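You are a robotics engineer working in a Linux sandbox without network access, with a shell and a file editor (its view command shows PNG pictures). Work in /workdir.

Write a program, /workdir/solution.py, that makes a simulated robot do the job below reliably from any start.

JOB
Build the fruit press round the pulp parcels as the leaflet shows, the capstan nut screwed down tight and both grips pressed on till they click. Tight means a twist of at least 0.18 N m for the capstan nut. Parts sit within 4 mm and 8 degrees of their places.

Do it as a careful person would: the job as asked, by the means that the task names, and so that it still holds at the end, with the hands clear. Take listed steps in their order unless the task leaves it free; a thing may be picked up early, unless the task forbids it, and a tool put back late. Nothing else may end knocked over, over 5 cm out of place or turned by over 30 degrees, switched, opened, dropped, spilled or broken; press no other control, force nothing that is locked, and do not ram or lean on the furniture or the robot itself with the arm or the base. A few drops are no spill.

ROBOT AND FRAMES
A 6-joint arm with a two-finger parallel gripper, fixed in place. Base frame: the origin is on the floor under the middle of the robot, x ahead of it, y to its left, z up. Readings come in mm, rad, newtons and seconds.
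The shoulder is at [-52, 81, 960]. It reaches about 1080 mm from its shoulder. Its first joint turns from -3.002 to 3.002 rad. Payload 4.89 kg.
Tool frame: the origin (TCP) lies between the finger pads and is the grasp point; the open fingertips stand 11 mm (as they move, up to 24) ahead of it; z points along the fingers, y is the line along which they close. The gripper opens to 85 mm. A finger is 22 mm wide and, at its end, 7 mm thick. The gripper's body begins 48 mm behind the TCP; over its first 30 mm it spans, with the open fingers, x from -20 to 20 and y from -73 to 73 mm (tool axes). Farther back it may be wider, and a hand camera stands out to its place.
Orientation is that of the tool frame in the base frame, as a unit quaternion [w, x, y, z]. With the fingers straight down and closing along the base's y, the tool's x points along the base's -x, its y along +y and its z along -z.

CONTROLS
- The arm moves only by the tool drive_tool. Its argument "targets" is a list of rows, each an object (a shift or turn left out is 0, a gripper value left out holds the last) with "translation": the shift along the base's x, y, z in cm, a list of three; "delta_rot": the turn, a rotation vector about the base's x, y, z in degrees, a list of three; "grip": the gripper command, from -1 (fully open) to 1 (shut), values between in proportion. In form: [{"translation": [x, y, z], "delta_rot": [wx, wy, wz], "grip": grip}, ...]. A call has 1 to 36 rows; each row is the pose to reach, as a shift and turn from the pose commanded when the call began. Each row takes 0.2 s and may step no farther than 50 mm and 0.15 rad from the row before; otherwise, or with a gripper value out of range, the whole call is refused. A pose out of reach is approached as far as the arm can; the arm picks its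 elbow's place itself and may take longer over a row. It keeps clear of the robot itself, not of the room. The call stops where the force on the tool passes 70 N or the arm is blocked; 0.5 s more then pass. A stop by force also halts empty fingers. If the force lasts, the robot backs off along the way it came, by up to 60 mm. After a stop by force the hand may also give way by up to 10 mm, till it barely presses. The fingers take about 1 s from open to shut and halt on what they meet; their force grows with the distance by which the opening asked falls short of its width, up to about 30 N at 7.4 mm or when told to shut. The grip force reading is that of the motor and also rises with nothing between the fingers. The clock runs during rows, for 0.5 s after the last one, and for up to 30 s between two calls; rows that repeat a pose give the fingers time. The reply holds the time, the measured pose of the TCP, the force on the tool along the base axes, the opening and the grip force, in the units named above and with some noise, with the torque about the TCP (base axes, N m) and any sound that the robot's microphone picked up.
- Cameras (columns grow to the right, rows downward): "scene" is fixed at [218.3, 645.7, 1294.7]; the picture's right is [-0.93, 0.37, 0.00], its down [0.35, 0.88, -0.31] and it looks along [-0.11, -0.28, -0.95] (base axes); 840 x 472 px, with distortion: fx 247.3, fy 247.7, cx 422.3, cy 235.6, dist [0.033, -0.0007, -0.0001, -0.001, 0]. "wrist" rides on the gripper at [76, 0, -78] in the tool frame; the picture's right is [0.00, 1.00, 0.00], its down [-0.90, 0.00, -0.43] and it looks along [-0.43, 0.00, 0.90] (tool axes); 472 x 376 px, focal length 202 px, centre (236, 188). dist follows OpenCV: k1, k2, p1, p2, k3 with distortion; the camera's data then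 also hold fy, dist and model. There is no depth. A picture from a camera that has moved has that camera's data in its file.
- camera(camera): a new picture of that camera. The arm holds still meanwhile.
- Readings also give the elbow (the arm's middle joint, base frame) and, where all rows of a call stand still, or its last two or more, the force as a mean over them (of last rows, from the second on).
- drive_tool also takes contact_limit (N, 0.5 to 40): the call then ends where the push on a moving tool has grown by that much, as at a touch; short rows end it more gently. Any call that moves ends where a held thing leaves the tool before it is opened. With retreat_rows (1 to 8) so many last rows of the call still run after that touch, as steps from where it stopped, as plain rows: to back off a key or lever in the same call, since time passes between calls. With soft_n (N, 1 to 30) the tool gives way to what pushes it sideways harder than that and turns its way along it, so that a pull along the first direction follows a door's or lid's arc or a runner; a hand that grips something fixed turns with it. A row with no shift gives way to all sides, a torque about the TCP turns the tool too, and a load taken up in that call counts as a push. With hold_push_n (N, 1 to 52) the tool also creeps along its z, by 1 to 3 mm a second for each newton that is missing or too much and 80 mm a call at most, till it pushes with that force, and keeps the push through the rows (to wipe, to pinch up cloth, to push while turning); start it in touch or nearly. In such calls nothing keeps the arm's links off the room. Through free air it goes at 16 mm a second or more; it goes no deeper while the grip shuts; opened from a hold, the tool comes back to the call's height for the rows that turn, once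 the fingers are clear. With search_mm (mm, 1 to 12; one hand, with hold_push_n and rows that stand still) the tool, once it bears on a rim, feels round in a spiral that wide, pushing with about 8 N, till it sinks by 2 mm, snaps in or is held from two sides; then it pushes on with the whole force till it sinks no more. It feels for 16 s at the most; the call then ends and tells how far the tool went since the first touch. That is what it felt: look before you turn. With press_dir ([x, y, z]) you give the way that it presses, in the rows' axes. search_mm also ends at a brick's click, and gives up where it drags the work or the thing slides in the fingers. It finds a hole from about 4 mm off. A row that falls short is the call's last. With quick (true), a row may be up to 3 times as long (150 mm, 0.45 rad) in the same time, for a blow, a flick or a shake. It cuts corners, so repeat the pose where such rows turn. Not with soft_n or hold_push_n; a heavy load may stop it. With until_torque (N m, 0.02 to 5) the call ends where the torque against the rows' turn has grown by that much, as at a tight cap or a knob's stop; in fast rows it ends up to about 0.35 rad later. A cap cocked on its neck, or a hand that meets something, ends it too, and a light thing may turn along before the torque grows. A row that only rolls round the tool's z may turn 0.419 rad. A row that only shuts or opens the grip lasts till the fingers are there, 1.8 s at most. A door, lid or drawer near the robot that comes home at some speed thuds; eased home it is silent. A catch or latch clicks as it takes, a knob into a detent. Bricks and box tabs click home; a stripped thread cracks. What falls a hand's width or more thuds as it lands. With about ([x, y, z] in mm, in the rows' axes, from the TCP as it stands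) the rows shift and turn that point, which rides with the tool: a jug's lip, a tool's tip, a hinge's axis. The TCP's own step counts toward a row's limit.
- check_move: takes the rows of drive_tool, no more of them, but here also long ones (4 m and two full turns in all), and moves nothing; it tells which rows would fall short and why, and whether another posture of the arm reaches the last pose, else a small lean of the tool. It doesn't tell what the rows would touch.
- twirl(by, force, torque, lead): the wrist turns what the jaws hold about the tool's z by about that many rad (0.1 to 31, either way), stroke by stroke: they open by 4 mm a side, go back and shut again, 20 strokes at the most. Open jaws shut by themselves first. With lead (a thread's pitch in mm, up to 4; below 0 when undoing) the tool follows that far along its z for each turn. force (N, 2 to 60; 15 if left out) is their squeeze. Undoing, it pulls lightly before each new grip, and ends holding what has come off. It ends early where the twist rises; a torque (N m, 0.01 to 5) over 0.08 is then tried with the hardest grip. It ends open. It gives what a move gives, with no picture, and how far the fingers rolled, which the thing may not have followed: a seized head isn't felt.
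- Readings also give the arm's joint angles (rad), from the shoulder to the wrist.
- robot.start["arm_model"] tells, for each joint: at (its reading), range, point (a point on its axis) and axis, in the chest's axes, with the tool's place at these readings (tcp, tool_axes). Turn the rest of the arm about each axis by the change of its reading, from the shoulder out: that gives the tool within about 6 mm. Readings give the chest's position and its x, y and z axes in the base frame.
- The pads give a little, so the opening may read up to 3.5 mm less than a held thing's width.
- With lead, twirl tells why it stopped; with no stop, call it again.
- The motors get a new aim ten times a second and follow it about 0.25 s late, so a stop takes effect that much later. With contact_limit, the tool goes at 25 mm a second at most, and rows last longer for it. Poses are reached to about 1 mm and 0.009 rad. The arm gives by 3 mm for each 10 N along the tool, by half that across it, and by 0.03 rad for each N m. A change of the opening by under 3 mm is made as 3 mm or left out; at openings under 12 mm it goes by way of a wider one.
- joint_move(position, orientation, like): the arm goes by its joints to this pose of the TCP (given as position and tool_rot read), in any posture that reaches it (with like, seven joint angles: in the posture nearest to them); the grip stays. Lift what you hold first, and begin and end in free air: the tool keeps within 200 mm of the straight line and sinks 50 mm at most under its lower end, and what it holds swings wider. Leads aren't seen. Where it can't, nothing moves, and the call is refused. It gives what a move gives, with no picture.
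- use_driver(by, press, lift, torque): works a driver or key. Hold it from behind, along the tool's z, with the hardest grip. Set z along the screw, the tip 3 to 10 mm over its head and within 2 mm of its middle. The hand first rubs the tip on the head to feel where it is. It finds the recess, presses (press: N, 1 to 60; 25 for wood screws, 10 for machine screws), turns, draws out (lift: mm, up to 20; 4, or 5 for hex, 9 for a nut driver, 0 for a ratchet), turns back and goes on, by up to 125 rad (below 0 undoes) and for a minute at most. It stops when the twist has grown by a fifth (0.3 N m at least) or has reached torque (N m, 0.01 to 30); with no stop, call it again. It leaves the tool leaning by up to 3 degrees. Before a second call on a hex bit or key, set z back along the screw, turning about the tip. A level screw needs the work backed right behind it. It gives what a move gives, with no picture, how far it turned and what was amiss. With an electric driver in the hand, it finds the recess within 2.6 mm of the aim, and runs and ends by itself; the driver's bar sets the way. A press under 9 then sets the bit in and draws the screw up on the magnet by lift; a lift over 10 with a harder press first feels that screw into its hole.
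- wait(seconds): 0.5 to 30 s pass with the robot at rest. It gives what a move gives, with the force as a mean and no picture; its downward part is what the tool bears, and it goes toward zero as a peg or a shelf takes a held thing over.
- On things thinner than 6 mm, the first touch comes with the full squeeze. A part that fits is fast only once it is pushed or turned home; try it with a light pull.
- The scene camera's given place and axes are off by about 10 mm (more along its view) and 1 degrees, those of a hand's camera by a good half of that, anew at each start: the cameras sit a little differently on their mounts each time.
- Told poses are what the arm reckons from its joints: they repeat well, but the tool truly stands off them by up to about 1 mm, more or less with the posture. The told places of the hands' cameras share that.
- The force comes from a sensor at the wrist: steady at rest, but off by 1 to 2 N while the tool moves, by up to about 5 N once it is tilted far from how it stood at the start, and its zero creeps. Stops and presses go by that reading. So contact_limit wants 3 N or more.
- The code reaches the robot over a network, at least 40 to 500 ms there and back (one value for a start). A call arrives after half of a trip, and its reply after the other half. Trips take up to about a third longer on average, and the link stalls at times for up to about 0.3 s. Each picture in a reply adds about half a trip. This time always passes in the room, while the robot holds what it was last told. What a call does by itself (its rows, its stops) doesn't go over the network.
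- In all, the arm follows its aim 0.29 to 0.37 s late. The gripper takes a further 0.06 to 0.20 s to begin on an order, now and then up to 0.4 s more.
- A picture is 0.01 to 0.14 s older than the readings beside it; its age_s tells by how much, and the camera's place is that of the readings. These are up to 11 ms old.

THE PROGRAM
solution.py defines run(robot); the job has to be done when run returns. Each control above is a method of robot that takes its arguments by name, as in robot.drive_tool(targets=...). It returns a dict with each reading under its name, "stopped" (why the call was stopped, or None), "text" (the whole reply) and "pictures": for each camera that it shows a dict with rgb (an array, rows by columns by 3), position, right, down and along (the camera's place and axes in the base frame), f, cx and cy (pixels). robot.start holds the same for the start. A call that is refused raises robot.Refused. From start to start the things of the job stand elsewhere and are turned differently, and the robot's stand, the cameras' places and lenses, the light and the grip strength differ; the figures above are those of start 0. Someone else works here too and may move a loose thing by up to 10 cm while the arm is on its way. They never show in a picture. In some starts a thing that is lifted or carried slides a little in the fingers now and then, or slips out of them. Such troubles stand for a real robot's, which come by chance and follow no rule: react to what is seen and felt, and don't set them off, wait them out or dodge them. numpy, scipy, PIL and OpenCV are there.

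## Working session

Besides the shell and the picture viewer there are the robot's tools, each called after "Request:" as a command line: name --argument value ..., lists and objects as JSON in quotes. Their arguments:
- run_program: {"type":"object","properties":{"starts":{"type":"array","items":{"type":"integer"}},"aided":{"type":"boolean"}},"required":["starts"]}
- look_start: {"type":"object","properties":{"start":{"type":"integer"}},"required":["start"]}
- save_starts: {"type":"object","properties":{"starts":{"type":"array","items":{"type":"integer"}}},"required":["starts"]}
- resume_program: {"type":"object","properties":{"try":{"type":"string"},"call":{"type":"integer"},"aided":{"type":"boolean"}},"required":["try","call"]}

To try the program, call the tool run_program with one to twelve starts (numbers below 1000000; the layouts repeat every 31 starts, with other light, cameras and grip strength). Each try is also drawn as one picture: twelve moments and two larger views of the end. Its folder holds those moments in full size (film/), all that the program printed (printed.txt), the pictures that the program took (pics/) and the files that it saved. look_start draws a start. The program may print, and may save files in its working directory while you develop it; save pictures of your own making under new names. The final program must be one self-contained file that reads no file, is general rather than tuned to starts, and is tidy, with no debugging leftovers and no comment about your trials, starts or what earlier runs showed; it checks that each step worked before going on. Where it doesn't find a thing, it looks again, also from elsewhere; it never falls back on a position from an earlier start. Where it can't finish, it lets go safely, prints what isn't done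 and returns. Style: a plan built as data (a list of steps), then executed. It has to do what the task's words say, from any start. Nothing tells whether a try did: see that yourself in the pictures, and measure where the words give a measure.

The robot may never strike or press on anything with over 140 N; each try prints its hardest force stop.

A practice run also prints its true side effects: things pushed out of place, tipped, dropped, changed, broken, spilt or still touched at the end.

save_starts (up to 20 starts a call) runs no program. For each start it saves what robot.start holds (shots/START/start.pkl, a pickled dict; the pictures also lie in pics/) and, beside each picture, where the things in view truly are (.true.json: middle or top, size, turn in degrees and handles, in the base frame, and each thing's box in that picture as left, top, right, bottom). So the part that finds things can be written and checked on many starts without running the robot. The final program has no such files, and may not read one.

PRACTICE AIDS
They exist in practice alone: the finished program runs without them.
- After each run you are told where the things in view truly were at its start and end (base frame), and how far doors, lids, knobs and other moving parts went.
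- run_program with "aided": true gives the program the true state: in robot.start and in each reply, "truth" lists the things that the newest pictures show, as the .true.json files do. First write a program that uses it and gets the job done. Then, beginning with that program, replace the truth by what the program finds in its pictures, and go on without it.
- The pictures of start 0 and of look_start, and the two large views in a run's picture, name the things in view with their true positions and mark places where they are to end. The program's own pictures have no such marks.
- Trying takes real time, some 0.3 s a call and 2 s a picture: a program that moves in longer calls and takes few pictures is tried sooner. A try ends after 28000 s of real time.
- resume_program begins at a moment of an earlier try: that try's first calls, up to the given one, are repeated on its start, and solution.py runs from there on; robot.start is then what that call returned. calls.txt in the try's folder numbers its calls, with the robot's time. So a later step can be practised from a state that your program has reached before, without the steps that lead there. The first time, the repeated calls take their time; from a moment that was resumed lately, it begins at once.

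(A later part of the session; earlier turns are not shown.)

```bash
cd /workdir && ls -la src src_bak3 v && wc -l src/*.py && cat build.sh && cat src/a_geom.py
```

```text
src:
total 156
drwxr-xr-x  2 agent agent  4096 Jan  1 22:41 .
drwxr-xr-x 14 agent agent  4096 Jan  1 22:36 ..
-rw-r--r--  1 agent agent  9750 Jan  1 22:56 a_geom.py
-rw-r--r--  1 agent agent  7055 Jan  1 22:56 b_parts.py
-rw-r--r--  1 agent agent  3063 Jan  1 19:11 base.py
-rw-r--r--  1 agent agent  5767 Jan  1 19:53 c_fit.py
-rw-r--r--  1 agent agent 18725 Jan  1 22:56 d_find.py
-rw-r--r--  1 agent agent  8385 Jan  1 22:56 e_arm.py
-rw-r--r--  1 agent agent 19855 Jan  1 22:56 f_plan.py
-rw-r--r--  1 agent agent 12188 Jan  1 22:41 g_scene.py
-rw-r--r--  1 agent agent 16605 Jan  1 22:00 h_job.py
-rw-r--r--  1 agent agent  1212 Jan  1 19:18 x1.py
-rw-r--r--  1 agent agent  1503 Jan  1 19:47 x2.py
-rw-r--r--  1 agent agent   724 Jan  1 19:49 x3.py
-rw-r--r--  1 agent agent   356 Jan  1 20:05 x4.py
-rw-r--r--  1 agent agent  1110 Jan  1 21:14 x5.py
-rw-r--r--  1 agent agent  2626 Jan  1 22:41 x6.py
-rw-r--r--  1 agent agent  7224 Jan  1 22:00 z_debug.py

src_bak3:
total 136
drwxr-xr-x  2 agent agent  4096 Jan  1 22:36 .
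drwxr-xr-x 14 agent agent  4096 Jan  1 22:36 ..
-rw-r--r--  1 agent agent  7914 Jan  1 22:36 a_geom.py
-rw-r--r--  1 agent agent  5596 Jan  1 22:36 b_parts.py
-rw-r--r--  1 agent agent  3063 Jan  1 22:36 base.py
-rw-r--r--  1 agent agent  5767 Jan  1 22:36 c_fit.py
-rw-r--r--  1 agent agent 12523 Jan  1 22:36 d_find.py
-rw-r--r--  1 agent agent  8395 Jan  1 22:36 e_arm.py
-rw-r--r--  1 agent agent 10093 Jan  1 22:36 f_plan.py
-rw-r--r--  1 agent agent 12168 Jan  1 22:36 g_scene.py
-rw-r--r--  1 agent agent 16605 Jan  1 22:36 h_job.py
-rw-r--r--  1 agent agent  1212 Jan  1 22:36 x1.py
-rw-r--r--  1 agent agent  1503 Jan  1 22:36 x2.py
-rw-r--r--  1 agent agent   724 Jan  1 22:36 x3.py
-rw-r--r--  1 agent agent   356 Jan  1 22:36 x4.py
-rw-r--r--  1 agent agent  1110 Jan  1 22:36 x5.py
-rw-r--r--  1 agent agent  7224 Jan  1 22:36 z_debug.py

v:
total 16700
drwxr-xr-x  2 agent agent    4096 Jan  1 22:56 .
drwxr-xr-x 14 agent agent    4096 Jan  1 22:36 ..
-rw-r--r--  1 agent agent    1696 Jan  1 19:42 ba.py
-rw-r--r--  1 agent agent     305 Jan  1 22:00 ed.py
-rw-r--r--  1 agent agent    2851 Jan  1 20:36 env.py
-rw-r--r--  1 agent agent     120 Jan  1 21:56 f.sh
-rw-r--r--  1 agent agent    4141 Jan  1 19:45 fit9.pkl
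-rw-r--r--  1 agent agent    1717 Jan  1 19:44 fitall.py
-rw-r--r--  1 agent agent    2105 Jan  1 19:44 fitshape.py
-rw-r--r--  1 agent agent    1526 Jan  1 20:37 gen.py
-rw-r--r--  1 agent agent     721 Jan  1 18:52 lay.py
-rw-r--r--  1 agent agent     176 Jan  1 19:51 m1.npy
-rw-r--r--  1 agent agent     176 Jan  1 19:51 m11.npy
-rw-r--r--  1 agent agent     176 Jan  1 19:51 m3.npy
-rw-r--r--  1 agent agent     176 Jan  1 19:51 m4.npy
-rw-r--r--  1 agent agent     176 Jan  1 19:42 m9.npy
-rw-r--r--  1 agent agent    2621 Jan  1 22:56 o1
-rw-r--r--  1 agent agent    2609 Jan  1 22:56 o2
-rw-r--r--  1 agent agent    3034 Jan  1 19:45 pm.py
-rw-r--r--  1 agent agent    1965 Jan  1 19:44 poses9.pkl
-rw-r--r--  1 agent agent    8495 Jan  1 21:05 s.pkl
-rw-r--r--  1 agent agent 3703884 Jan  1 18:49 sc0.png
-rw-r--r--  1 agent agent 3622162 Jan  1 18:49 sc12.png
-rw-r--r--  1 agent agent 1341240 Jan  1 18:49 sc18.png
-rw-r--r--  1 agent agent 3523496 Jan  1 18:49 sc6.png
-rw-r--r--  1 agent agent     390 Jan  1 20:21 show.py
-rw-r--r--  1 agent agent    1317 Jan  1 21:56 stats1.py
-rw-r--r--  1 agent agent 1586112 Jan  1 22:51 t.png
-rw-r--r--  1 agent agent  776030 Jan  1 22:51 t1.png
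-rw-r--r--  1 agent agent    1819 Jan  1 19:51 t1.py
-rw-r--r--  1 agent agent    2349 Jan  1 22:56 t10.py
-rw-r--r--  1 agent agent 1567204 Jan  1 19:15 t2.png
-rw-r--r--  1 agent agent    1535 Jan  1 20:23 t2.py
-rw-r--r--  1 agent agent  810212 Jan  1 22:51 t3.png
-rw-r--r--  1 agent agent     508 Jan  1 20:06 t3.py
-rw-r--r--  1 agent agent    2982 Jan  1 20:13 t4.py
-rw-r--r--  1 agent agent    1551 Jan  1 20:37 t5.py
-rw-r--r--  1 agent agent    1572 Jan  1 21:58 t6.py
-rw-r--r--  1 agent agent     337 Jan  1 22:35 t7.py
-rw-r--r--  1 agent agent     496 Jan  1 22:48 t8.py
-rw-r--r--  1 agent agent    1099 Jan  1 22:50 t9.py
-rw-r--r--  1 agent agent    2725 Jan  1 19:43 u.py
   235 src/a_geom.py
   146 src/b_parts.py
    67 src/base.py
   102 src/c_fit.py
   321 src/d_find.py
   194 src/e_arm.py
   360 src/f_plan.py
   223 src/g_scene.py
   357 src/h_job.py
    21 src/x1.py
    24 src/x2.py
    16 src/x3.py
     8 src/x4.py
    25 src/x5.py
    45 src/x6.py
   101 src/z_debug.py
  2245 total
#!/bin/bash
# ./build.sh final | ./build.sh [STOP] [state.pkl] | EXTRA=src/x.py ./build.sh
cd /workdir; cat src/[a-h]_*.py > solution.py
if [ "$1" != final ]; then
  cat $EXTRA /dev/null src/z_debug.py >> solution.py
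  echo "STOP = ${1:-None}" >> solution.py
  if [ -n "$2" ]; then python3 -c "
import pickle,sys;b=open('$2','rb').read();print('RESUME = pickle.loads(%r)'%b);print('resume at call',pickle.loads(b)['call'],file=sys.stderr)" >> solution.py; else echo "RESUME = None" >> solution.py; fi
fi
python3 -m py_compile solution.py
"""Builds the fruit press: finds the parts with the wrist camera and fits them in the leaflet's order."""
import itertools
import re
from collections import namedtuple
from functools import cached_property, lru_cache

import cv2
import numpy as np
from numpy.linalg import inv as inverse
from scipy.spatial import ConvexHull, cKDTree
from scipy.spatial.transform import Rotation

# ---------------------------------------------------------------- poses (4 x 4, mm and rad)

DEG = np.pi / 180
AHEAD, LEFT, UP = np.eye(3)


def shift(x=0.0, y=0.0, z=0.0):
    pose = np.eye(4)
    pose[:3, 3] = x, y, z
    return pose


def turn(x=0.0, y=0.0, z=0.0):
    pose = np.eye(4)
    pose[:3, :3] = cv2.Rodrigues(np.array([x, y, z], float))[0]
    return pose


def twist(six):
    return shift(*six[:3]) @ turn(*six[3:6])


def apply(pose, points):
    return np.asarray(points, float) @ pose[:3, :3].T + pose[:3, 3]


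def rotvec(pose):
    return Rotation.from_matrix(pose[:3, :3]).as_rotvec()


def heading(pose):
    return np.arctan2(pose[1, 0], pose[0, 0])


def wrap(angle):
    return (angle + np.pi) % (2 * np.pi) - np.pi


def norm(vector):
    return np.linalg.norm(vector, axis=-1)


def unit(vector):
    return vector / np.maximum(norm(vector), 1e-9)[..., None]


def about(point, change):
    """A change of pose made about a point."""
    return shift(*point) @ change @ shift(*-np.asarray(point))


def levelling(direction):
    """The least turn that makes this direction point up."""
    axis = np.cross(direction, UP)
    return turn(*unit(axis + (1e-8, 0, 0)) * np.arctan2(norm(axis), direction[2]))


def directions(count):
    """Directions spread evenly all round."""
    z, angle = 1 - (2 * np.arange(count) + 1) / count, np.arange(count) * np.pi * (3 - np.sqrt(5))
    return np.c_[np.sqrt(1 - z * z) * np.cos(angle), np.sqrt(1 - z * z) * np.sin(angle), z]


def gap(a, b):
    """Level distance between the origins of two poses."""
    return norm(a[:2, 3] - b[:2, 3])


def near(a, b, distance, angle):
    """Whether two poses differ by less than this distance and this angle."""
    return norm(a[:3, 3] - b[:3, 3]) < distance and (a[:3, :3] * b[:3, :3]).sum() > 1 + 2 * np.cos(angle)


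def mean_pose(poses):
    changes = inverse(poses[0]) @ np.array(poses)
    return poses[0] @ twist(np.mean([[*change[:3, 3], *rotvec(change)] for change in changes], 0))


# ---------------------------------------------------------------- shapes made of convex solids

def box(x0, x1, y0, y1, z0, z1):
    return np.array(list(itertools.product((x0, x1), (y0, y1), (z0, z1))), float)


def arc(radius, start=0.0, end=360.0, count=37):
    angles = np.linspace(start, end, count) * DEG
    return radius * np.c_[np.cos(angles), np.sin(angles)]


def prism(outline, *heights):
    return np.array([(x, y, z) for z in heights for x, y in outline], float)


def lathe(profile, x=0.0, y=0.0, count=37):
    return np.vstack([prism(arc(r, count=count)[:-1] + (x, y), z) for r, z in profile])


def ring(radius, z, x=0.0, y=0.0):
    return prism(arc(radius, count=int(np.clip(2 * radius, 13, 73))) + (x, y), z)


def spun(solid, degrees):
    return apply(turn(z=degrees * DEG), solid)


def faces_of(solid):
    faces = ConvexHull(solid).equations
    return faces[np.unique(faces.round(4), axis=0, return_index=True)[1]]


def depth_outside(solids_faces, points):
    """About how far each point lies outside the nearest of the convex solids; below 0 inside."""
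    return np.min([(points @ faces[:, :-1].T + faces[:, -1]).max(1) for faces in solids_faces], 0)


class Shape:
    """Convex solids; hollow ones hide nothing, unseen ones only take up room; lines lie on top faces, bands on sides."""

    def __init__(self, solids, hollow=(), lines=(), bands=(), unseen=(), crease=28.0, step=2.0):
        self.solids, self.filled = list(solids) + list(hollow), list(solids) + list(unseen)
        self.faces = [faces_of(solid) for solid in solids]
        self.corners = np.vstack(self.solids + list(lines) + list(bands))
        edges, first = [], 0
        for solid in self.solids:
            hull = ConvexHull(solid)
            for one, others in enumerate(hull.neighbors):
                for other in others[others > one]:
                    left, right = hull.equations[one, :3], hull.equations[other, :3]
                    if left @ right < 0.9999:
                        ends = np.intersect1d(hull.simplices[one], hull.simplices[other])
                        edges.append((*(ends + first), *left, *right, left @ right < np.cos(crease * DEG)))
            first += len(solid)
        for number, line in enumerate([*lines, *bands]):
            facing = [UP if number < len(lines) else np.cross(run, UP) for run in np.diff(line, axis=0)]
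            edges += [(first + i, first + i + 1, *normal, *normal, True) for i, normal in enumerate(facing)]
            first += len(line)
        edges = np.array(edges)
        ends = edges[:, :2].astype(int)
        lengths = norm(self.corners[ends[:, 1]] - self.corners[ends[:, 0]])
        counts = np.maximum(1, np.round(lengths / step)).astype(int)
        self.share = np.concatenate([(np.arange(n) + 0.5) / n for n in counts])[:, None]
        self.ends, edges = np.repeat(ends, counts, 0), np.repeat(edges, counts, 0)
        start, end = self.corners[self.ends[:, 0]], self.corners[self.ends[:, 1]]
        self.points = start + self.share * (end - start)
        self.tangents = (end - start) / norm(end - start)[:, None]
        self.left, self.right, self.sharp = edges[:, 2:5], edges[:, 5:8], edges[:, 8] > 0
        self.middle = (self.corners.min(0) + self.corners.max(0)) / 2
        self.radius = norm(self.corners - self.middle).max()

    @cached_property
    def skin(self):
        """Points spread over the whole surface."""
        cell = 3.0 if self.radius < 200 else 12.0
        points = [self.points]
        for solid in self.filled:
            for triangle in solid[ConvexHull(solid).simplices]:
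                count = int(norm(triangle - np.roll(triangle, 1, 0)).max() / cell) + 1
                points.append(np.array([(i, j, count - i - j) for i in range(count + 1)
                                        for j in range(count + 1 - i)]) @ triangle / count)
        points = np.vstack(points)
        return points[np.unique(np.round(points / cell), axis=0, return_index=True)[1]]

    @cached_property
    def hull(self):
        return self.corners[ConvexHull(self.corners).vertices]

    @cached_property
    def centre_of_mass(self):
        grid = np.random.default_rng(0).uniform(self.corners.min(0), self.corners.max(0), (20000, 3))
        return grid[depth_outside(self.faces, grid) < 0].mean(0)

    def settle(self, ups):
        """For each direction that points up when the shape is let go on a table, the one that does at rest."""
        corners = self.hull - self.centre_of_mass
        for step in np.r_[np.full(500, 1.0), np.linspace(1, 0, 60)] * DEG:
            lever = corners[(ups @ corners.T).argmin(1)]
            ups = unit(ups + step * unit(lever - (lever * ups).sum(1, keepdims=True) * ups))
        return ups

    def edges_facing(self, eye):
        """Indices of the edge points that lie on a crease or on the outline, seen from the eye."""
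        rays = eye - self.points
        left, right = (rays * self.left).sum(1) > 0, (rays * self.right).sum(1) > 0
        return np.flatnonzero((left != right) | (self.sharp & left))

    def hides(self, eye, points, swell):
        """Which points the solids, swollen by so many mm, hide from the eye."""
        hidden = np.zeros(len(points), bool)
        rays = points - eye
        along = np.clip(rays @ (self.middle - eye) / (rays * rays).sum(1), 0, 1)
        near = np.flatnonzero(norm(eye + along[:, None] * rays - self.middle) < self.radius + 3)
        for faces in self.faces if len(near) else ():
            start = points[near] @ faces[:, :3].T + faces[:, 3] - swell
            slope = faces[:, :3] @ eye + faces[:, 3] - swell - start
            cross = -start / np.where(np.abs(slope) < 1e-9, 1e-9, slope)
            enter = np.where(slope < 0, cross, 0).max(1).clip(0)
            leave = np.where(slope >= 0, cross, 1).min(1)
            hidden[near] |= enter < leave
        return hidden


def hand_solids(opening):
    """The gripper's pads and links at this opening, then its body and camera, in the tool frame."""
    side = opening / 2
    reach = np.sqrt(57.5 ** 2 - (side - 5.7) ** 2)
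    swing = np.arctan2(37, 44) - np.arctan2(side - 5.7, reach)
    tip, joint = reach - 33.2, np.array([side + 7.5, reach - 77.5])
    outer = joint + (18, -6.5)
    knuckle = np.array([30.6, -83.5]) + turn(z=swing)[:2, :2] @ (31.5, -3.7)

    def link(half_width, *pivots):
        return [(x, *(pivot + rim)) for x in (-half_width, half_width)
                for pivot in pivots for rim in arc(6.5, 0, 315, 8)]

    pad = [(x, side + y, tip + z) for x in (-11, 11) for y, z in ((0, 0), (7, 0), (13, -30), (13, -38), (0, -38))]
    finger = [pad, link(13.5, joint, outer), link(19.5, joint, np.array([13.2, -77.5])),
              link(13.5, outer, knuckle), link(8, knuckle, np.array([30.6, -83.5]))]
    camera = [(x, y, z) for y in (-15, 15) for x, z in ((68, -93), (93, -81), (105, -106), (80, -118))]
    stalk = [(x, y, z) for y in (-7, 7) for x, z in ((30, -136), (30, -122), (80, -100), (80, -114))]
    body = [np.vstack([box(-16, 16, -22, 22, -50, -48), box(-16, 16, -41, 41, -92, -76)]),
            lathe([(39, -290), (39, -98), (30, -88)], count=13), box(-57, -30, -19, 19, -126, -83), camera, stalk]
    fingers = [np.array(part) * (1, sign, 1) for part in finger for sign in (1, -1)]
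    return fingers + [np.array(part, float) for part in body]
```

```bash
cd /workdir && cat src/b_parts.py
```

```text
# ---------------------------------------------------------------- the parts, each in its own frame

FLOOR, SPINDLE_TOP = 56.0, 212.0
EYE_X, EYE_Y, EYE_TOP, STAVE = 83.7, 11.6, 80.0, 25.0
PIN_X, ARM_TOP, PIN_TOP = 55.5, 10.2, 25.0
PRONG = 29.0


def pan_shape():
    lug = [(x, y, z) for y in (-7, 7) for x, z in ((70.8, FLOOR), (79.2, FLOOR), (79.2, 64.2), (74.2, 64.2))]
    rib = [(x, y, z) for x in (61.2, 72.3) for y, z in ((-1.3, FLOOR), (1.3, FLOOR), (0, 64.7))]
    spout = [(side * x, -y, z) for side in (1, -1)
             for x, y, z in ((16.7, 97, 65), (13.7, 97, 54), (11.1, 127, 56.2), (9.1, 127, 48))]
    spindle = lathe([(6.9, FLOOR), (6.9, 208), (4.5, SPINDLE_TOP)], count=25)
    leg = np.vstack([lathe([(7, 10)], 98, 0, 9), lathe([(8, 52)], 78, 0, 9)])
    feet = [spun(solid, 45 + 90 * k) for solid in (lathe([(13, 0), (8, 12)], 98, 0, 9), leg) for k in range(4)]
    return Shape([spindle, np.array(spout)] + [spun(lug, 45 + 90 * k) for k in range(4)] + [spun(rib, 0), spun(rib, 180)],
                 hollow=[lathe([(94, 52.8), (98.4, 67.1)], count=73)], lines=[ring(94.3, 67.1)],
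                 unseen=feet + [lathe([(94, 52), (94, FLOOR)])])


def washer_shape(radius, thickness, hub, height):
    return Shape([lathe([(radius, 0), (radius, thickness)], count=49), lathe([(hub, thickness), (hub, height)])],
                 lines=[ring(7.8, height)], step=1.5)


def parcel_shape():
    def outline(inset):
        start = np.arcsin((19.6 + inset) / (55.5 - inset)) / DEG
        bow = arc(55.5 - inset, start, 180 - start, 21)
        return np.vstack([bow, [(bow[-1, 0] + 3.6, 14.5 + inset), (bow[0, 0] - 3.6, 14.5 + inset)]]) - (0, 35)
    layers = ((3.7, 0), (1.1, 1.8), (0, 6.1))
    return Shape([np.vstack([prism(outline(inset), z, 58 - z) for inset, z in layers])], crease=80)


def half_shape():
    def stave(k):
        start, end = 90 + STAVE * k - 10.75 - 1.6 * (k == -3), 90 + STAVE * k + 10.75 + 1.6 * (k == 3)
        return prism(np.vstack([arc(69.3, start, end, 5), arc(60.6, end, start, 2)]) - (0, 40), 0, 84.8)
    eyes = [lathe([(8.5, 56.1), (8.5, EYE_TOP)], x, EYE_Y - 40, 25) for x in (EYE_X, -EYE_X)]
    return Shape([stave(k) for k in range(-3, 4)] + eyes,
                 lines=[ring(5.7, EYE_TOP, x, EYE_Y - 40) for x in (EYE_X, -EYE_X)],
                 bands=[prism(arc(71.05, 2.55, 177.45, 29) - (0, 40), z) for z in (14.65, 28.4, 61.85, 74.65)])


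def board_shape():
    def tooth(*section):
        return np.array([(x, y, z) for y in (-8.1, 8.1) for x, z in section], float)
    outer = tooth((38.6, 29.2), (39.7, 35), (42.3, 35), (42.3, 29.2))
    return Shape([prism(arc(58, 1.5, 178.5, 25) - (0, 29.5), 0, 11.5), box(-42.3, 42.3, -8.1, 8.1, 11.5, 29.2),
                  tooth((-9.1, 29.2), (-8.8, 35), (8.8, 35), (9.1, 29.2)), outer, outer * (-1, 1, 1)])


def nut_shape():
    ends = [lathe([(radius, low), (radius, high)], x, 0, 21) for x in (PIN_X, -PIN_X)
            for radius, low, high in ((10.8, 0, ARM_TOP), (3.2, ARM_TOP, PIN_TOP))]
    return Shape([lathe([(14.7, 0), (14.7, 28)]), box(-PIN_X, PIN_X, -6.9, 6.9, 0.1, ARM_TOP - 0.1)] + ends,
                 lines=[ring(7.5, 28)], step=1.5)


def staple_shape():
    prongs = [lathe([(1.2, 0), (2.4, 2.5), (2.4, PRONG)], x, 0, 17) for x in (EYE_Y, -EYE_Y)]
    return Shape([box(-17.3, 17.3, -3.6, 3.6, PRONG, 50)] + prongs, step=1.0)


SHAPES = {
    "pan": pan_shape(),
    "disc": washer_shape(58.5, 3.5, 12.4, 36),
    "parcel": parcel_shape(),
    "half": half_shape(),
    "staple": staple_shape(),
    "holder": Shape([box(-30, 30, -35, 35, 0, 20)]),
    "board": board_shape(),
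    "block": Shape([box(-45.8, 45.8, -11.85, 11.85, 0.2, 23.7)]),
    "plate": washer_shape(42, 5.9, 15.9, 18),
    "nut": nut_shape(),
    "grip": Shape([lathe([(9.6, 0), (10.55, 14), (11.7, 30.5), (11.4, 36), (9.55, 41.3)], count=25)], crease=40, step=1.0),
}
SHAPES["bowl"] = Shape(SHAPES["pan"].solids[:1], hollow=SHAPES["pan"].solids[-1:], lines=[ring(94.3, 67.1)])
RACK_SEATS = [shift(0, y, 4) for y in (20, -20)]
SHAPES["rack"] = Shape(SHAPES["holder"].solids + [apply(seat, SHAPES["staple"].solids[0]) for seat in RACK_SEATS])
SHAPES["leaflet"] = Shape([np.array([(x, y, z) for y in (-217, 217) for x, z in ((0, 0), (147, 273), (190, 0))], float)], step=9)

# How many times a part looks the same in a turn about its z axis; round ones count as ROUND.
ROUND = 24
SYMMETRY = {"disc": ROUND, "plate": ROUND, "grip": ROUND, "block": 2, "staple": 2, "nut": 2, "rack": 2, "holder": 2}
# How a part lies on the table where it does not stand on its base.
LYING = {"grip": shift(0, 21, 9.6) @ turn(x=86.1 * DEG)}
# Turns that put another face up and still leave a part the same.
FLIPS = {"parcel": [about((0, 0, 29), turn(y=np.pi))],
         "block": [about((0, 0, 11.95), turn(x=k * np.pi / 2)) for k in (1, 2, 3)]}
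# Changes of pose that leave a part's outline much the same.
LOOKALIKES = {"half": [shift(y=-40) @ turn(z=side * STAVE * DEG) @ shift(y=40) for side in (1, -1)],
              "grip": [inverse(LYING["grip"]) @ turn(z=np.pi) @ LYING["grip"]]}
# Colours as (mean, spread) of log red/green, log green/blue and log red, all relative to the table top.
RED = ((0.95, 0.06, -0.15), (0.33, 0.08, 0.5))
PINE = ((0.26, 0.43, 0.0), (0.07, 0.11, 0.28))
BRASS = ((0.32, 1.1, 0.0), (0.14, 0.3, 0.35))
IRON = ((0.05, -0.03, -1.25), (0.07, 0.09, 0.36))
COLOURS = {
    "pan": [RED],
    "nut": [RED],
    "parcel": [((0.14, 0.21, 0.05), (0.045, 0.055, 0.22))],
    "half": [((0.37, 0.5, -0.3), (0.07, 0.12, 0.38)), ((0.15, 0.12, -1.25), (0.12, 0.18, 0.25))],
    "board": [PINE],
    "holder": [PINE],
    "rack": [PINE, BRASS],
    "staple": [BRASS],
    "block": [((0.42, 0.32, -0.6), (0.075, 0.09, 0.36))],
    "plate": [IRON],
    "grip": [((0.46, 0.38, 0.0), (0.12, 0.17, 0.2))],
    "leaflet": [((0.45, 0.2, -0.3), (0.17, 0.17, 0.6)), ((0.2, 0.2, -0.1), (0.05, 0.1, 0.5))],
}


def coloured(kind):
    """The solids that have the part's colour: all but the pan's spindle and the staple's prongs."""
    return SHAPES[kind].solids[{"pan": slice(1, None), "staple": slice(1)}.get(kind, slice(None))]


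def lying(kind):
    return LYING.get(kind, np.eye(4))


def alike(kind, pose):
    """The poses, turned about its z axis, in which the part looks just the same."""
    count = SYMMETRY.get(kind, 1)
    return [pose @ turn(z=2 * np.pi * k / count) for k in range(count)]


def tidiest(kind, pose):
    """Of the poses in which the part looks just the same, the one nearest to how it is laid out."""
    poses = alike(kind, pose) if kind in LYING else [pose] + [pose @ flip for flip in FLIPS.get(kind, ())]
    return max(poses, key=lambda same: same[2, :3] @ lying(kind)[2, :3])


@lru_cache(maxsize=None)
def rests_of(kind):
    """The directions in a part that point up when it rests on a table, on one side or another."""
    rests = [lying(kind)[2, :3]]
    for up in SHAPES[kind].settle(directions(150)):
        if (np.array(rests) @ up).max() < np.cos(12 * DEG):
            rests.append(up)
    return np.array(rests)
```

```bash
cd /workdir && cat src/f_plan.py
```

```text
# ---------------------------------------------------------------- grasps and free room

def along(*offsets):
    return [(shift(x=x), 0.04 * abs(x)) for x in offsets]


STAVES = {k: shift(y=-40) @ turn(z=STAVE * k * DEG) @ shift(y=64.3) for k in range(-3, 4)}
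# Where a part is held: its width there, the lowest and highest level for the pads, and the places with their costs.
HOLDS = {
    "disc": (24.8, 9.0, 36.0, along(0)),
    "parcel": (41.0, 30.0, 58.0, along(0, 12, -12, 24, -24, 27, -27)),
    "half": (10.0, 66.0, 85.0, [(STAVES[k], 1.5 * k * k) for k in range(-2, 3)]),
    "staple": (34.6, 35.5, 50.0, [(turn(z=np.pi / 2), 0.0)]),
    "board": (16.2, 14.0, 30.0, along(0, 12, -12, 24, -24)),
    "block": (24.0, 9.0, 24.0, along(0, 12, -12, 25, -25, 30, -30)),
    "plate": (31.8, 7.7, 18.0, along(0)),
    "nut": (29.4, 12.7, 28.0, along(0)),
    "grip": (23.4, 3.0, 18.0, [(inverse(LYING["grip"]) @ shift(y=-8) @ turn(z=np.pi / 2), 0.0)]),
}
# Where a part that has fallen can be pinched: a point between the pads, the closing direction and the width.
PINCHES = {
    "disc": [((0, 0, 22), LEFT, 24.8), ((48, 0, 1.75), UP, 3.5)],
    "parcel": [((x, -1, z), LEFT, 41.0) for x in (0, 22, -22) for z in (16, 42)]
    + [((x, y, 29), UP, 58.0) for x, y in ((0, 7), (0, -8), (28, -6), (-28, -6))],
    "half": [(stave[:3, 3] + z * UP, stave[:3, 1], 10.0) for stave in STAVES.values() for z in (10, 42, 75)],
    "staple": [((0, 0, 42), AHEAD, 34.6), ((0, 0, 42), LEFT, 7.2)],
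    "board": [((x, 0, 22), LEFT, 16.2) for x in (0, 32, -32)] + [((x, 0, 5.7), LEFT, 56.0) for x in (10, -10)]
    + [((x, y, 5.7), UP, 11.5) for x, y in ((0, 21), (25, -20), (-25, -20), (46, -20), (-46, -20))] + [((0, 0, 17.5), UP, 35.0)],
    "block": [((x, 0, 12), closing, 23.7) for x in (0, 20, -20, 35, -35) for closing in (LEFT, UP)],
    "plate": [((0, 0, 12.5), LEFT, 31.8), ((33, 0, 3), UP, 5.9), ((24, 0, 3), LEFT, 80.0)],
    "nut": [((0, 0, 18), LEFT, 29.4), ((0, 0, 14), UP, 28.0)] + [((x, 0, 5), LEFT, 21.6) for x in (PIN_X, -PIN_X)]
    + [((x, 0, 5), closing, width) for x in (31, -31) for closing, width in ((LEFT, 13.8), (UP, ARM_TOP))],
    "grip": [((0, 0, 29), LEFT, 23.4), ((0, 0, 20.6), UP, 41.3)],
}
TILTS = (0, 14, -14, 28, -28, 38, -38, 46, -46, 55, -55)
PICK_PLAY, RELEASE_PLAY = 15.0, 8.0
LIFTS = (0, 12, 28, 50, 80, 120)
LEVELS = (22, 45, 75, 105, 145, 185, 230, 290)
STRAIGHT_UP = np.zeros(3)

# A way to handle a part: the hand takes it at source @ grasp, coming from the offset back, and brings it to the target.
Move = namedtuple("Move", "cost thing grasp width source target back", defaults=(np.inf,) + (None,) * 5 + (STRAIGHT_UP,))
# A stroke of the shut fingers along the poses of the way, which leaves a part at about the target.
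Push = namedtuple("Push", "cost thing way target")


def cheapest(moves):
    return min(moves, key=lambda move: move.cost, default=Move())


def opened(width, play=PICK_PLAY):
    return min(85.0, width + play)


def tip_at(opening):
    return hand_solids(opening)[0][:, 2].max()


def lowest(tool, opening):
    """The height of the fingertips."""
    return apply(tool, np.vstack(hand_solids(opening)[:2]))[:, 2].min()


@lru_cache(maxsize=None)
def grasps_of(kind):
    """The usual ways to hold a part, each as a cost, a tool pose in the part's frame and a width."""
    width, low, top, places = HOLDS[kind]
    tip, grasps = tip_at(width), []
    for tilt in TILTS:
        pose = hand_pose((0, 0, 0), 0.0, tilt * DEG)
        pad = apply(pose, [(x, 0, tip - z) for x in range(-11, 12, 2) for z in range(0, 39, 2)])
        lift = (low + 5 if kind == "half" and abs(tilt) > 30 else low) - pad[:, 2].min()
        touching = pad[pad[:, 2] + lift <= top, 0]
        pose = shift(-(touching.min() + touching.max()) / 2, 0, lift) @ pose
        sides = (0,) if kind in SYMMETRY and kind not in LYING else (0, np.pi)
        grasps += [(cost + abs(tilt) / 25 + 0.3 * (tilt < 0), place @ turn(z=side) @ pose, width)
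                   for place, cost in places for side in sides]
    return grasps


def pinches_of(thing, table):
    """The ways to pinch a part just as it lies, in the same form."""
    grasps = []
    for pose, (point, closing, width) in itertools.product(alike(thing.kind, thing.pose)[::2], PINCHES[thing.kind]):
        lever = norm(point - thing.shape.centre_of_mass)
        point, closing, tip = apply(pose, point), pose[:3, :3] @ closing, tip_at(width)
        corners = np.vstack([hand_bulk(round(opening)).corners for opening in (width, opened(width))])
        upward = (UP - closing * closing[2]) / max(0.05, 1 - closing[2] ** 2)
        for side, angle, deep in itertools.product((1, -1), np.arange(0, 360, 15) * DEG, (9, 16)):
            tool = shift(*point) @ inverse(levelling(side * closing)) @ turn(x=np.pi / 2) @ turn(y=angle) @ shift(z=deep - tip)
            tool = shift(*upward * max(0, table + 2.3 - apply(tool, corners)[:, 2].min())) @ tool
            x, _, z = apply(inverse(tool), point)
            inset = min(11 - abs(x), tip - z)
            if tool[2, 2] < -0.25 and inset > -1 and awkwardness(tool) < np.inf:
                grasps.append((max(0, 10 - inset) / 4 + 0.03 * lever, inverse(thing.pose) @ tool, width))
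    return grasps


class Bulk:
    """Convex solids in one frame, packed for quick distance checks."""

    def __init__(self, solids):
        faces = [faces_of(solid) for solid in solids]
        self.starts = np.cumsum([0] + [len(some) for some in faces[:-1]])
        self.faces, self.corners = np.vstack(faces), np.vstack(solids)

    def distances(self, points):
        return np.maximum.reduceat(points @ self.faces[:, :3].T + self.faces[:, 3], self.starts, 1).min(0)


@lru_cache(maxsize=None)
def hand_bulk(opening):
    return Bulk(hand_solids(opening))


@lru_cache(maxsize=None)
def part_bulk(kind):
    return Bulk(SHAPES[kind].solids)


def awkwardness(tool):
    """A cost for the arm's posture at this tool pose, infinite where it can't work there."""
    posture = Posture(tool)
    if not posture.possible or abs(posture.roll) > ROLL_LIMIT - 0.15 or tool[2, 2] > 0.01:
        return np.inf
    slack = min(posture.slack, Posture(raised(tool, 45)).slack)
    if slack < 6:
        return np.inf
    out, aside, _ = turn(z=-bearing(tool[:3, 3]))[:3, :3] @ tool[:3, 2]
    return max(0, 30 - slack) / 15 + 4 * max(0, tool[2, 2] + 0.5) + 3 * max(0, -out) + abs(aside) + abs(posture.roll) / 8


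def way_out(pose, back):
    """Poses on the way back by this offset and then up."""
    sideways = [shift(*share * back) @ pose for share in (0, 0.2, 0.45, 0.7) if back.any()]
    return sideways + [raised(shift(*back) @ pose, lift) for lift in LIFTS]


def withdrawal(tool):
    """The offset by which the hand draws back after letting go: level, where a finger lies under the part."""
    return -45 * unit(tool[:3, 2] * (1, 1, 0)) if abs(tool[2, 1]) > 0.35 else STRAIGHT_UP


class Room:
    """The free room above the table, over the area that the parts are spread on."""

    def __init__(self, table, area, footprint, things):
        self.table, self.area, self.footprint = table, area, footprint
        self.clouds = [apply(thing.pose, thing.shape.skin) for thing in things]
        self.lows, self.highs = (np.array([pick(cloud, 0) for cloud in self.clouds]) for pick in (np.min, np.max))
        self.coarse = np.vstack([cloud[::9] for cloud in self.clouds])

    def gaps(self, pose, bulk):
        """How far each of the bulk's solids stays from the things."""
        corners = apply(pose, bulk.corners)
        low, high = corners.min(0) - 16, corners.max(0) + 16
        close = [self.clouds[i] for i in np.flatnonzero(((self.highs > low) & (self.lows < high)).all(1))]
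        points = np.vstack(close + [high])
        points = apply(inverse(pose), points[((points >= low) & (points <= high)).all(1)])
        within = ((points > bulk.corners.min(0) - 16) & (points < bulk.corners.max(0) + 16)).all(1)
        return bulk.distances(np.vstack([points[within], (0, 0, 1000)]))

    def arm_is_clear(self, tool):
        posture = Posture(tool)
        for start, end, radius in posture.links:
            share = np.clip((self.coarse - start) @ (end - start) / ((end - start) @ (end - start)), 0, 1)
            if (min(norm(self.coarse - start - share[:, None] * (end - start)).min(),
                    start[2] - self.table, end[2] - self.table) < radius + 14
                    or depth_outside([self.area], start[None, :2])[0] > 215):
                return False
        return True

    def crowding(self, tool, opening, least=2.0, back=STRAIGHT_UP):
        """A cost for how near the hand comes to things at this pose and on its way out, infinite where it is too near."""
        bulk, drawn = hand_bulk(round(opening)), shift(*back) @ tool
        heights = apply(tool, bulk.corners)[:, 2] - self.table
        if (heights.min() < least or heights[bulk.corners[:, 2] < -45].min() < 8 or not self.arm_is_clear(tool)
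                or (back.any() and not (Posture(drawn).possible and self.arm_is_clear(drawn)))):
            return np.inf
        gaps = np.inf
        for pose in way_out(tool, back):
            gaps = np.minimum(gaps, self.gaps(pose, bulk))
            if gaps[:2].min() < least or gaps[2:].min() < 2 * least:
                return np.inf
        return (np.maximum(0, 12 - gaps) ** 2).sum() / 36

    def easiest(self, poses, grasp, opening, bound=np.inf, least=2.0):
        """The cost and the part's pose among these at which the grasp is the easiest, the fingers closing level."""
        ranked = [(awkwardness(pose @ grasp), pose) for pose in poses if abs((pose @ grasp)[2, 1]) < 0.12]
        best = (bound, None)
        for cost, pose in sorted(ranked, key=lambda entry: entry[0]):
            if cost < best[0]:
                cost += self.crowding(pose @ grasp, opening, least)
                best = (cost, pose) if cost < best[0] else best
        return best if best[1] is not None else (np.inf, None)

    def route(self, start, goal, bulk, loaded):
        """Poses on a clear way from start to goal; a load stays as low as it can."""
        poses = [start] + path(start, goal, 30)
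        bottoms = [apply(pose, bulk.corners)[:, 2].min() - self.table for pose in poses]
        needs = []
        for index, (pose, bottom) in enumerate(zip(poses, bottoms)):
            least = max(bottom, 105) if not loaded else 0 if 0 < index < len(poses) - 1 else bottom
            for level in np.unique(np.maximum(LEVELS, least)):
                lifted = within_reach(raised(pose, level - bottom))
                if self.gaps(lifted, bulk).min() > 14 and (level >= 105 or self.arm_is_clear(lifted)):
                    break
            needs.append(level)
        levels = [min(max(needs[:index + 2]), max(needs[max(0, index - 1):])) for index in range(len(poses))]
        return [within_reach(raised(pose, level - bottom)) for pose, level, bottom in zip(poses, levels, bottoms)] + [goal]

    def open_points(self, tree):
        """Points on the table within the footprint, the farthest from the tree's points first."""
        points = np.array([polar(angle, radius, 0)[:2] for radius in range(500, 860, 15)
                           for angle in np.arange(-np.pi, np.pi, 15 / radius)])
        points, taken = points[depth_outside([self.footprint], points) < 0], []
        for point in points[np.argsort(-np.minimum(tree.query(points)[0], 35 - depth_outside([self.footprint], points)))]:
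            if len(taken) < 14 and all(norm(point - other) > 40 for other in taken):
                taken.append(point)
        return taken

    @cached_property
    def clearings(self):
        """Open points, each with the room round it."""
        tree = cKDTree(self.coarse[:, :2])
        return [(point, tree.query(point)[0]) for point in self.open_points(tree)]

    def free_spots(self, kind, shunned=np.zeros((0, 2))):
        """Poses for a part on the free table top, the roomiest first."""
        tree, poses = cKDTree(np.vstack([self.coarse[:, :2], shunned])), []
        for point, yaw in itertools.product(self.open_points(tree), np.arange(0, 360, 20) * DEG):
            pose = shift(*point, self.table) @ turn(z=yaw) @ lying(kind)
            outline = apply(pose, SHAPES[kind].points)[:, :2]
            room = tree.query(outline)[0].min()
            if room > 14 and depth_outside([self.footprint], outline).max() < 0:
                poses.append((room, pose))
        return [pose for _, pose in sorted(poses, key=lambda entry: -entry[0])]


# ---------------------------------------------------------------- ways to move a part

def best_transfer(room, thing, targets, grasps):
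    """The easiest way to move a part to one of the target poses with a single grasp."""
    best = Move()
    for cost, grasp, width in sorted(grasps, key=lambda entry: entry[0]):
        taking, source = room.easiest(alike(thing.kind, thing.pose), grasp, opened(width), best.cost - cost)
        if source is not None:
            leaving, target = room.easiest(targets or [source], grasp, opened(width, RELEASE_PLAY), best.cost - cost - taking)
            if target is not None:
                best = Move(cost + taking + leaving, thing, grasp, width, source, target)
    return best


def best_detour(room, thing, grasps, spots, targets=(), onward=()):
    """The easiest way to move a part to one of the spots, from where it can go on to one of the targets, if any."""
    grasps = [entry for entry in grasps if best_transfer(room, thing, None, [entry]).thing]
    onward = [entry for entry in onward if room.easiest(targets, entry[1], opened(entry[2], RELEASE_PLAY))[1] is not None]
    moves = []
    for spot in spots if grasps and (onward or not targets) else ():
        there = best_transfer(room, thing, alike(thing.kind, spot), grasps)
        rest = best_transfer(room, Thing(thing.kind, spot), targets, onward).cost if there.thing and targets else 0
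        if there.cost + rest < np.inf:
            moves.append(there._replace(cost=there.cost + rest + gap(spot, thing.pose) / 150))
        if len(moves) == 10:
            break
    return cheapest(moves)


@lru_cache(maxsize=None)
def tipping(kind):
    """Directions in a part that may point up when it is let go, with how far it then leans at rest, and costs."""
    ups = np.vstack([rests_of(kind), directions(1500)])
    rests = SHAPES[kind].settle(ups)
    leans = np.min([np.abs(np.arccos(np.clip(rests @ flip[2, :3], -1, 1)) - np.arccos(lying(kind)[2, 2]))
                    for flip in [np.eye(4)] + FLIPS.get(kind, [])], 0)
    margins = np.arccos(np.where(leans > leans[:, None] + 0.5, ups @ ups.T, -1).max(1).clip(-1, 1))
    costs = 9 * leans + 3 * norm(ups - rests) + 12 * np.maximum(0, 0.5 - margins)
    return ups[margins > 0.14], leans[margins > 0.14], costs[margins > 0.14]


def best_attitude(kind, grasp, width):
    """How to hold a part over the table so that it drops nearest to upright: a cost, its lean at rest and its pose."""
    ups, leans, costs = tipping(kind)
    hand = hand_bulk(round(opened(width, RELEASE_PLAY))).corners
    floors = (apply(grasp, hand) @ ups.T - np.where(hand[:, 2:] < -45, 9, 3.5)).min(0)
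    bottoms = (SHAPES[kind].hull @ ups.T).min(0)
    drops, closing, pointing = np.maximum(0, bottoms - floors), ups @ grasp[:3, 1], ups @ grasp[:3, 2]
    costs = costs + drops * (0.2 + 0.5 * np.abs(closing)) + 2 * np.abs(closing) + 4 * np.maximum(0, pointing + 0.6)
    costs[(pointing > -0.3) | (drops > 30)] = np.inf
    best = costs.argmin()
    x, y, _ = apply(levelling(ups[best]), SHAPES[kind].middle)
    return costs[best], leans[best], shift(-x, -y, -min(bottoms[best], floors[best])) @ levelling(ups[best])


def best_release(room, thing, grasp, width):
    """A cost and the pose in which to let a part go; one that can't be stood up better is turned round instead."""
    cost, lean, attitude = best_attitude(thing.kind, grasp, width)
    ranked = []
    for (point, free), yaw in itertools.product(room.clearings[:10], np.arange(0, 360, 20) * DEG):
        pose = shift(*point, room.table) @ turn(z=yaw) @ attitude
        turned = heading(pose @ inverse(thing.pose)) - bearing(point) + bearing(thing.middle)
        ranked.append((awkwardness(pose @ grasp) + max(0, thing.shape.radius + 30 - free) / 8 + gap(pose, thing.pose) / 250
                       + (lean > max(0.5, thing.lean - 0.5)) * 2 * (1 + np.cos(turned)), pose))
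    for effort, pose in sorted(ranked, key=lambda entry: entry[0]) if cost < np.inf else ():
        if effort < np.inf and room.gaps(pose, part_bulk(thing.kind)).min() > 8:
            effort += room.crowding(pose @ grasp, opened(width, RELEASE_PLAY), back=withdrawal(pose @ grasp))
            if effort < np.inf:
                return cost + effort, pose
    return np.inf, None


def best_pinch(room, crowded, thing, pinches, targets=()):
    """The easiest way to get a fallen part to one of the targets, or else to stand it up on the table.

    The crowded room is the same room with the part in it.
    """
    ranked, moves = [], []
    for cost, grasp, width in pinches:
        cost += awkwardness(thing.pose @ grasp)
        leaving = min(awkwardness(pose @ grasp) for pose in targets) if targets else best_attitude(thing.kind, grasp, width)[0]
        ranked.append((cost + leaving, cost, grasp, width))
    for _, cost, grasp, width in sorted((entry for entry in ranked if entry[0] < np.inf), key=lambda entry: entry[0]):
        tool = thing.pose @ grasp
        for back in (STRAIGHT_UP, -45 * tool[:3, 2], 4 * UP - 90 * unit(tool[:3, 2] * (1, 1, 0))):
            taking = crowded.crowding(tool, opened(width), 1.5, back)
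            if taking < np.inf and all(room.gaps(pose, part_bulk(thing.kind)).min() > -4 for pose in way_out(thing.pose, back)):
                leaving, target = (room.easiest(targets, grasp, opened(width, RELEASE_PLAY)) if targets
                                   else best_release(room, thing, grasp, width))
                if target is not None:
                    moves.append(Move(cost + taking + leaving, thing, grasp, width, thing.pose, target, back))
                break
        if len(moves) == 8:
            break
    return cheapest(moves)


def best_push(room, crowded, thing):
    """The easiest stroke that swings a long part round till it points at the robot."""
    middle = thing.middle * (1, 1, 0)
    outline = apply(thing.pose, thing.shape.hull) * (1, 1, 0) - middle
    length = np.linalg.svd(outline, full_matrices=False)[2][0]
    swing = np.clip(wrap(2 * (bearing(middle) - np.arctan2(length[1], length[0]))) / 2, -50 * DEG, 50 * DEG)
    pushes = []
    for end, aside, tilt in itertools.product((1, -1), np.array([0, 15, -15, 30, -30]) * DEG, np.array([28, 38, 46]) * DEG):
        lever = 0.65 * end * length * np.abs(outline @ length).max()
        onward = np.sign(swing) * np.cross(UP, unit(lever))
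        yaw = np.arctan2(onward[1], onward[0]) - swing / 2 + aside
        tool = shift(*middle + lever) @ hand_pose((0, 0, 0), yaw, tilt) @ shift(z=-tip_at(0))
        tool = raised(tool, room.table + 4 - lowest(tool, 0))
        starts = (shift(*-offset * onward) @ tool for offset in range(10, 70, 2))
        start = next((pose for pose in starts if crowded.gaps(pose, hand_bulk(0)).min() > 7), None)
        if start is not None and abs(swing) > 12 * DEG:
            swings = [about(middle - 0.6 * lever, turn(z=share * swing)) for share in np.linspace(0, 1, 13)]
            way = [start] + [change @ shift(*7 * onward) @ start for change in swings]
            cost = sum(awkwardness(pose) + room.crowding(pose, 0) for pose in (start, way[-1])) + crowded.crowding(start, 0)
            if cost < np.inf:
                pushes.append(Push(cost, thing, way, swings[-1] @ thing.pose))
    return cheapest(pushes)
```

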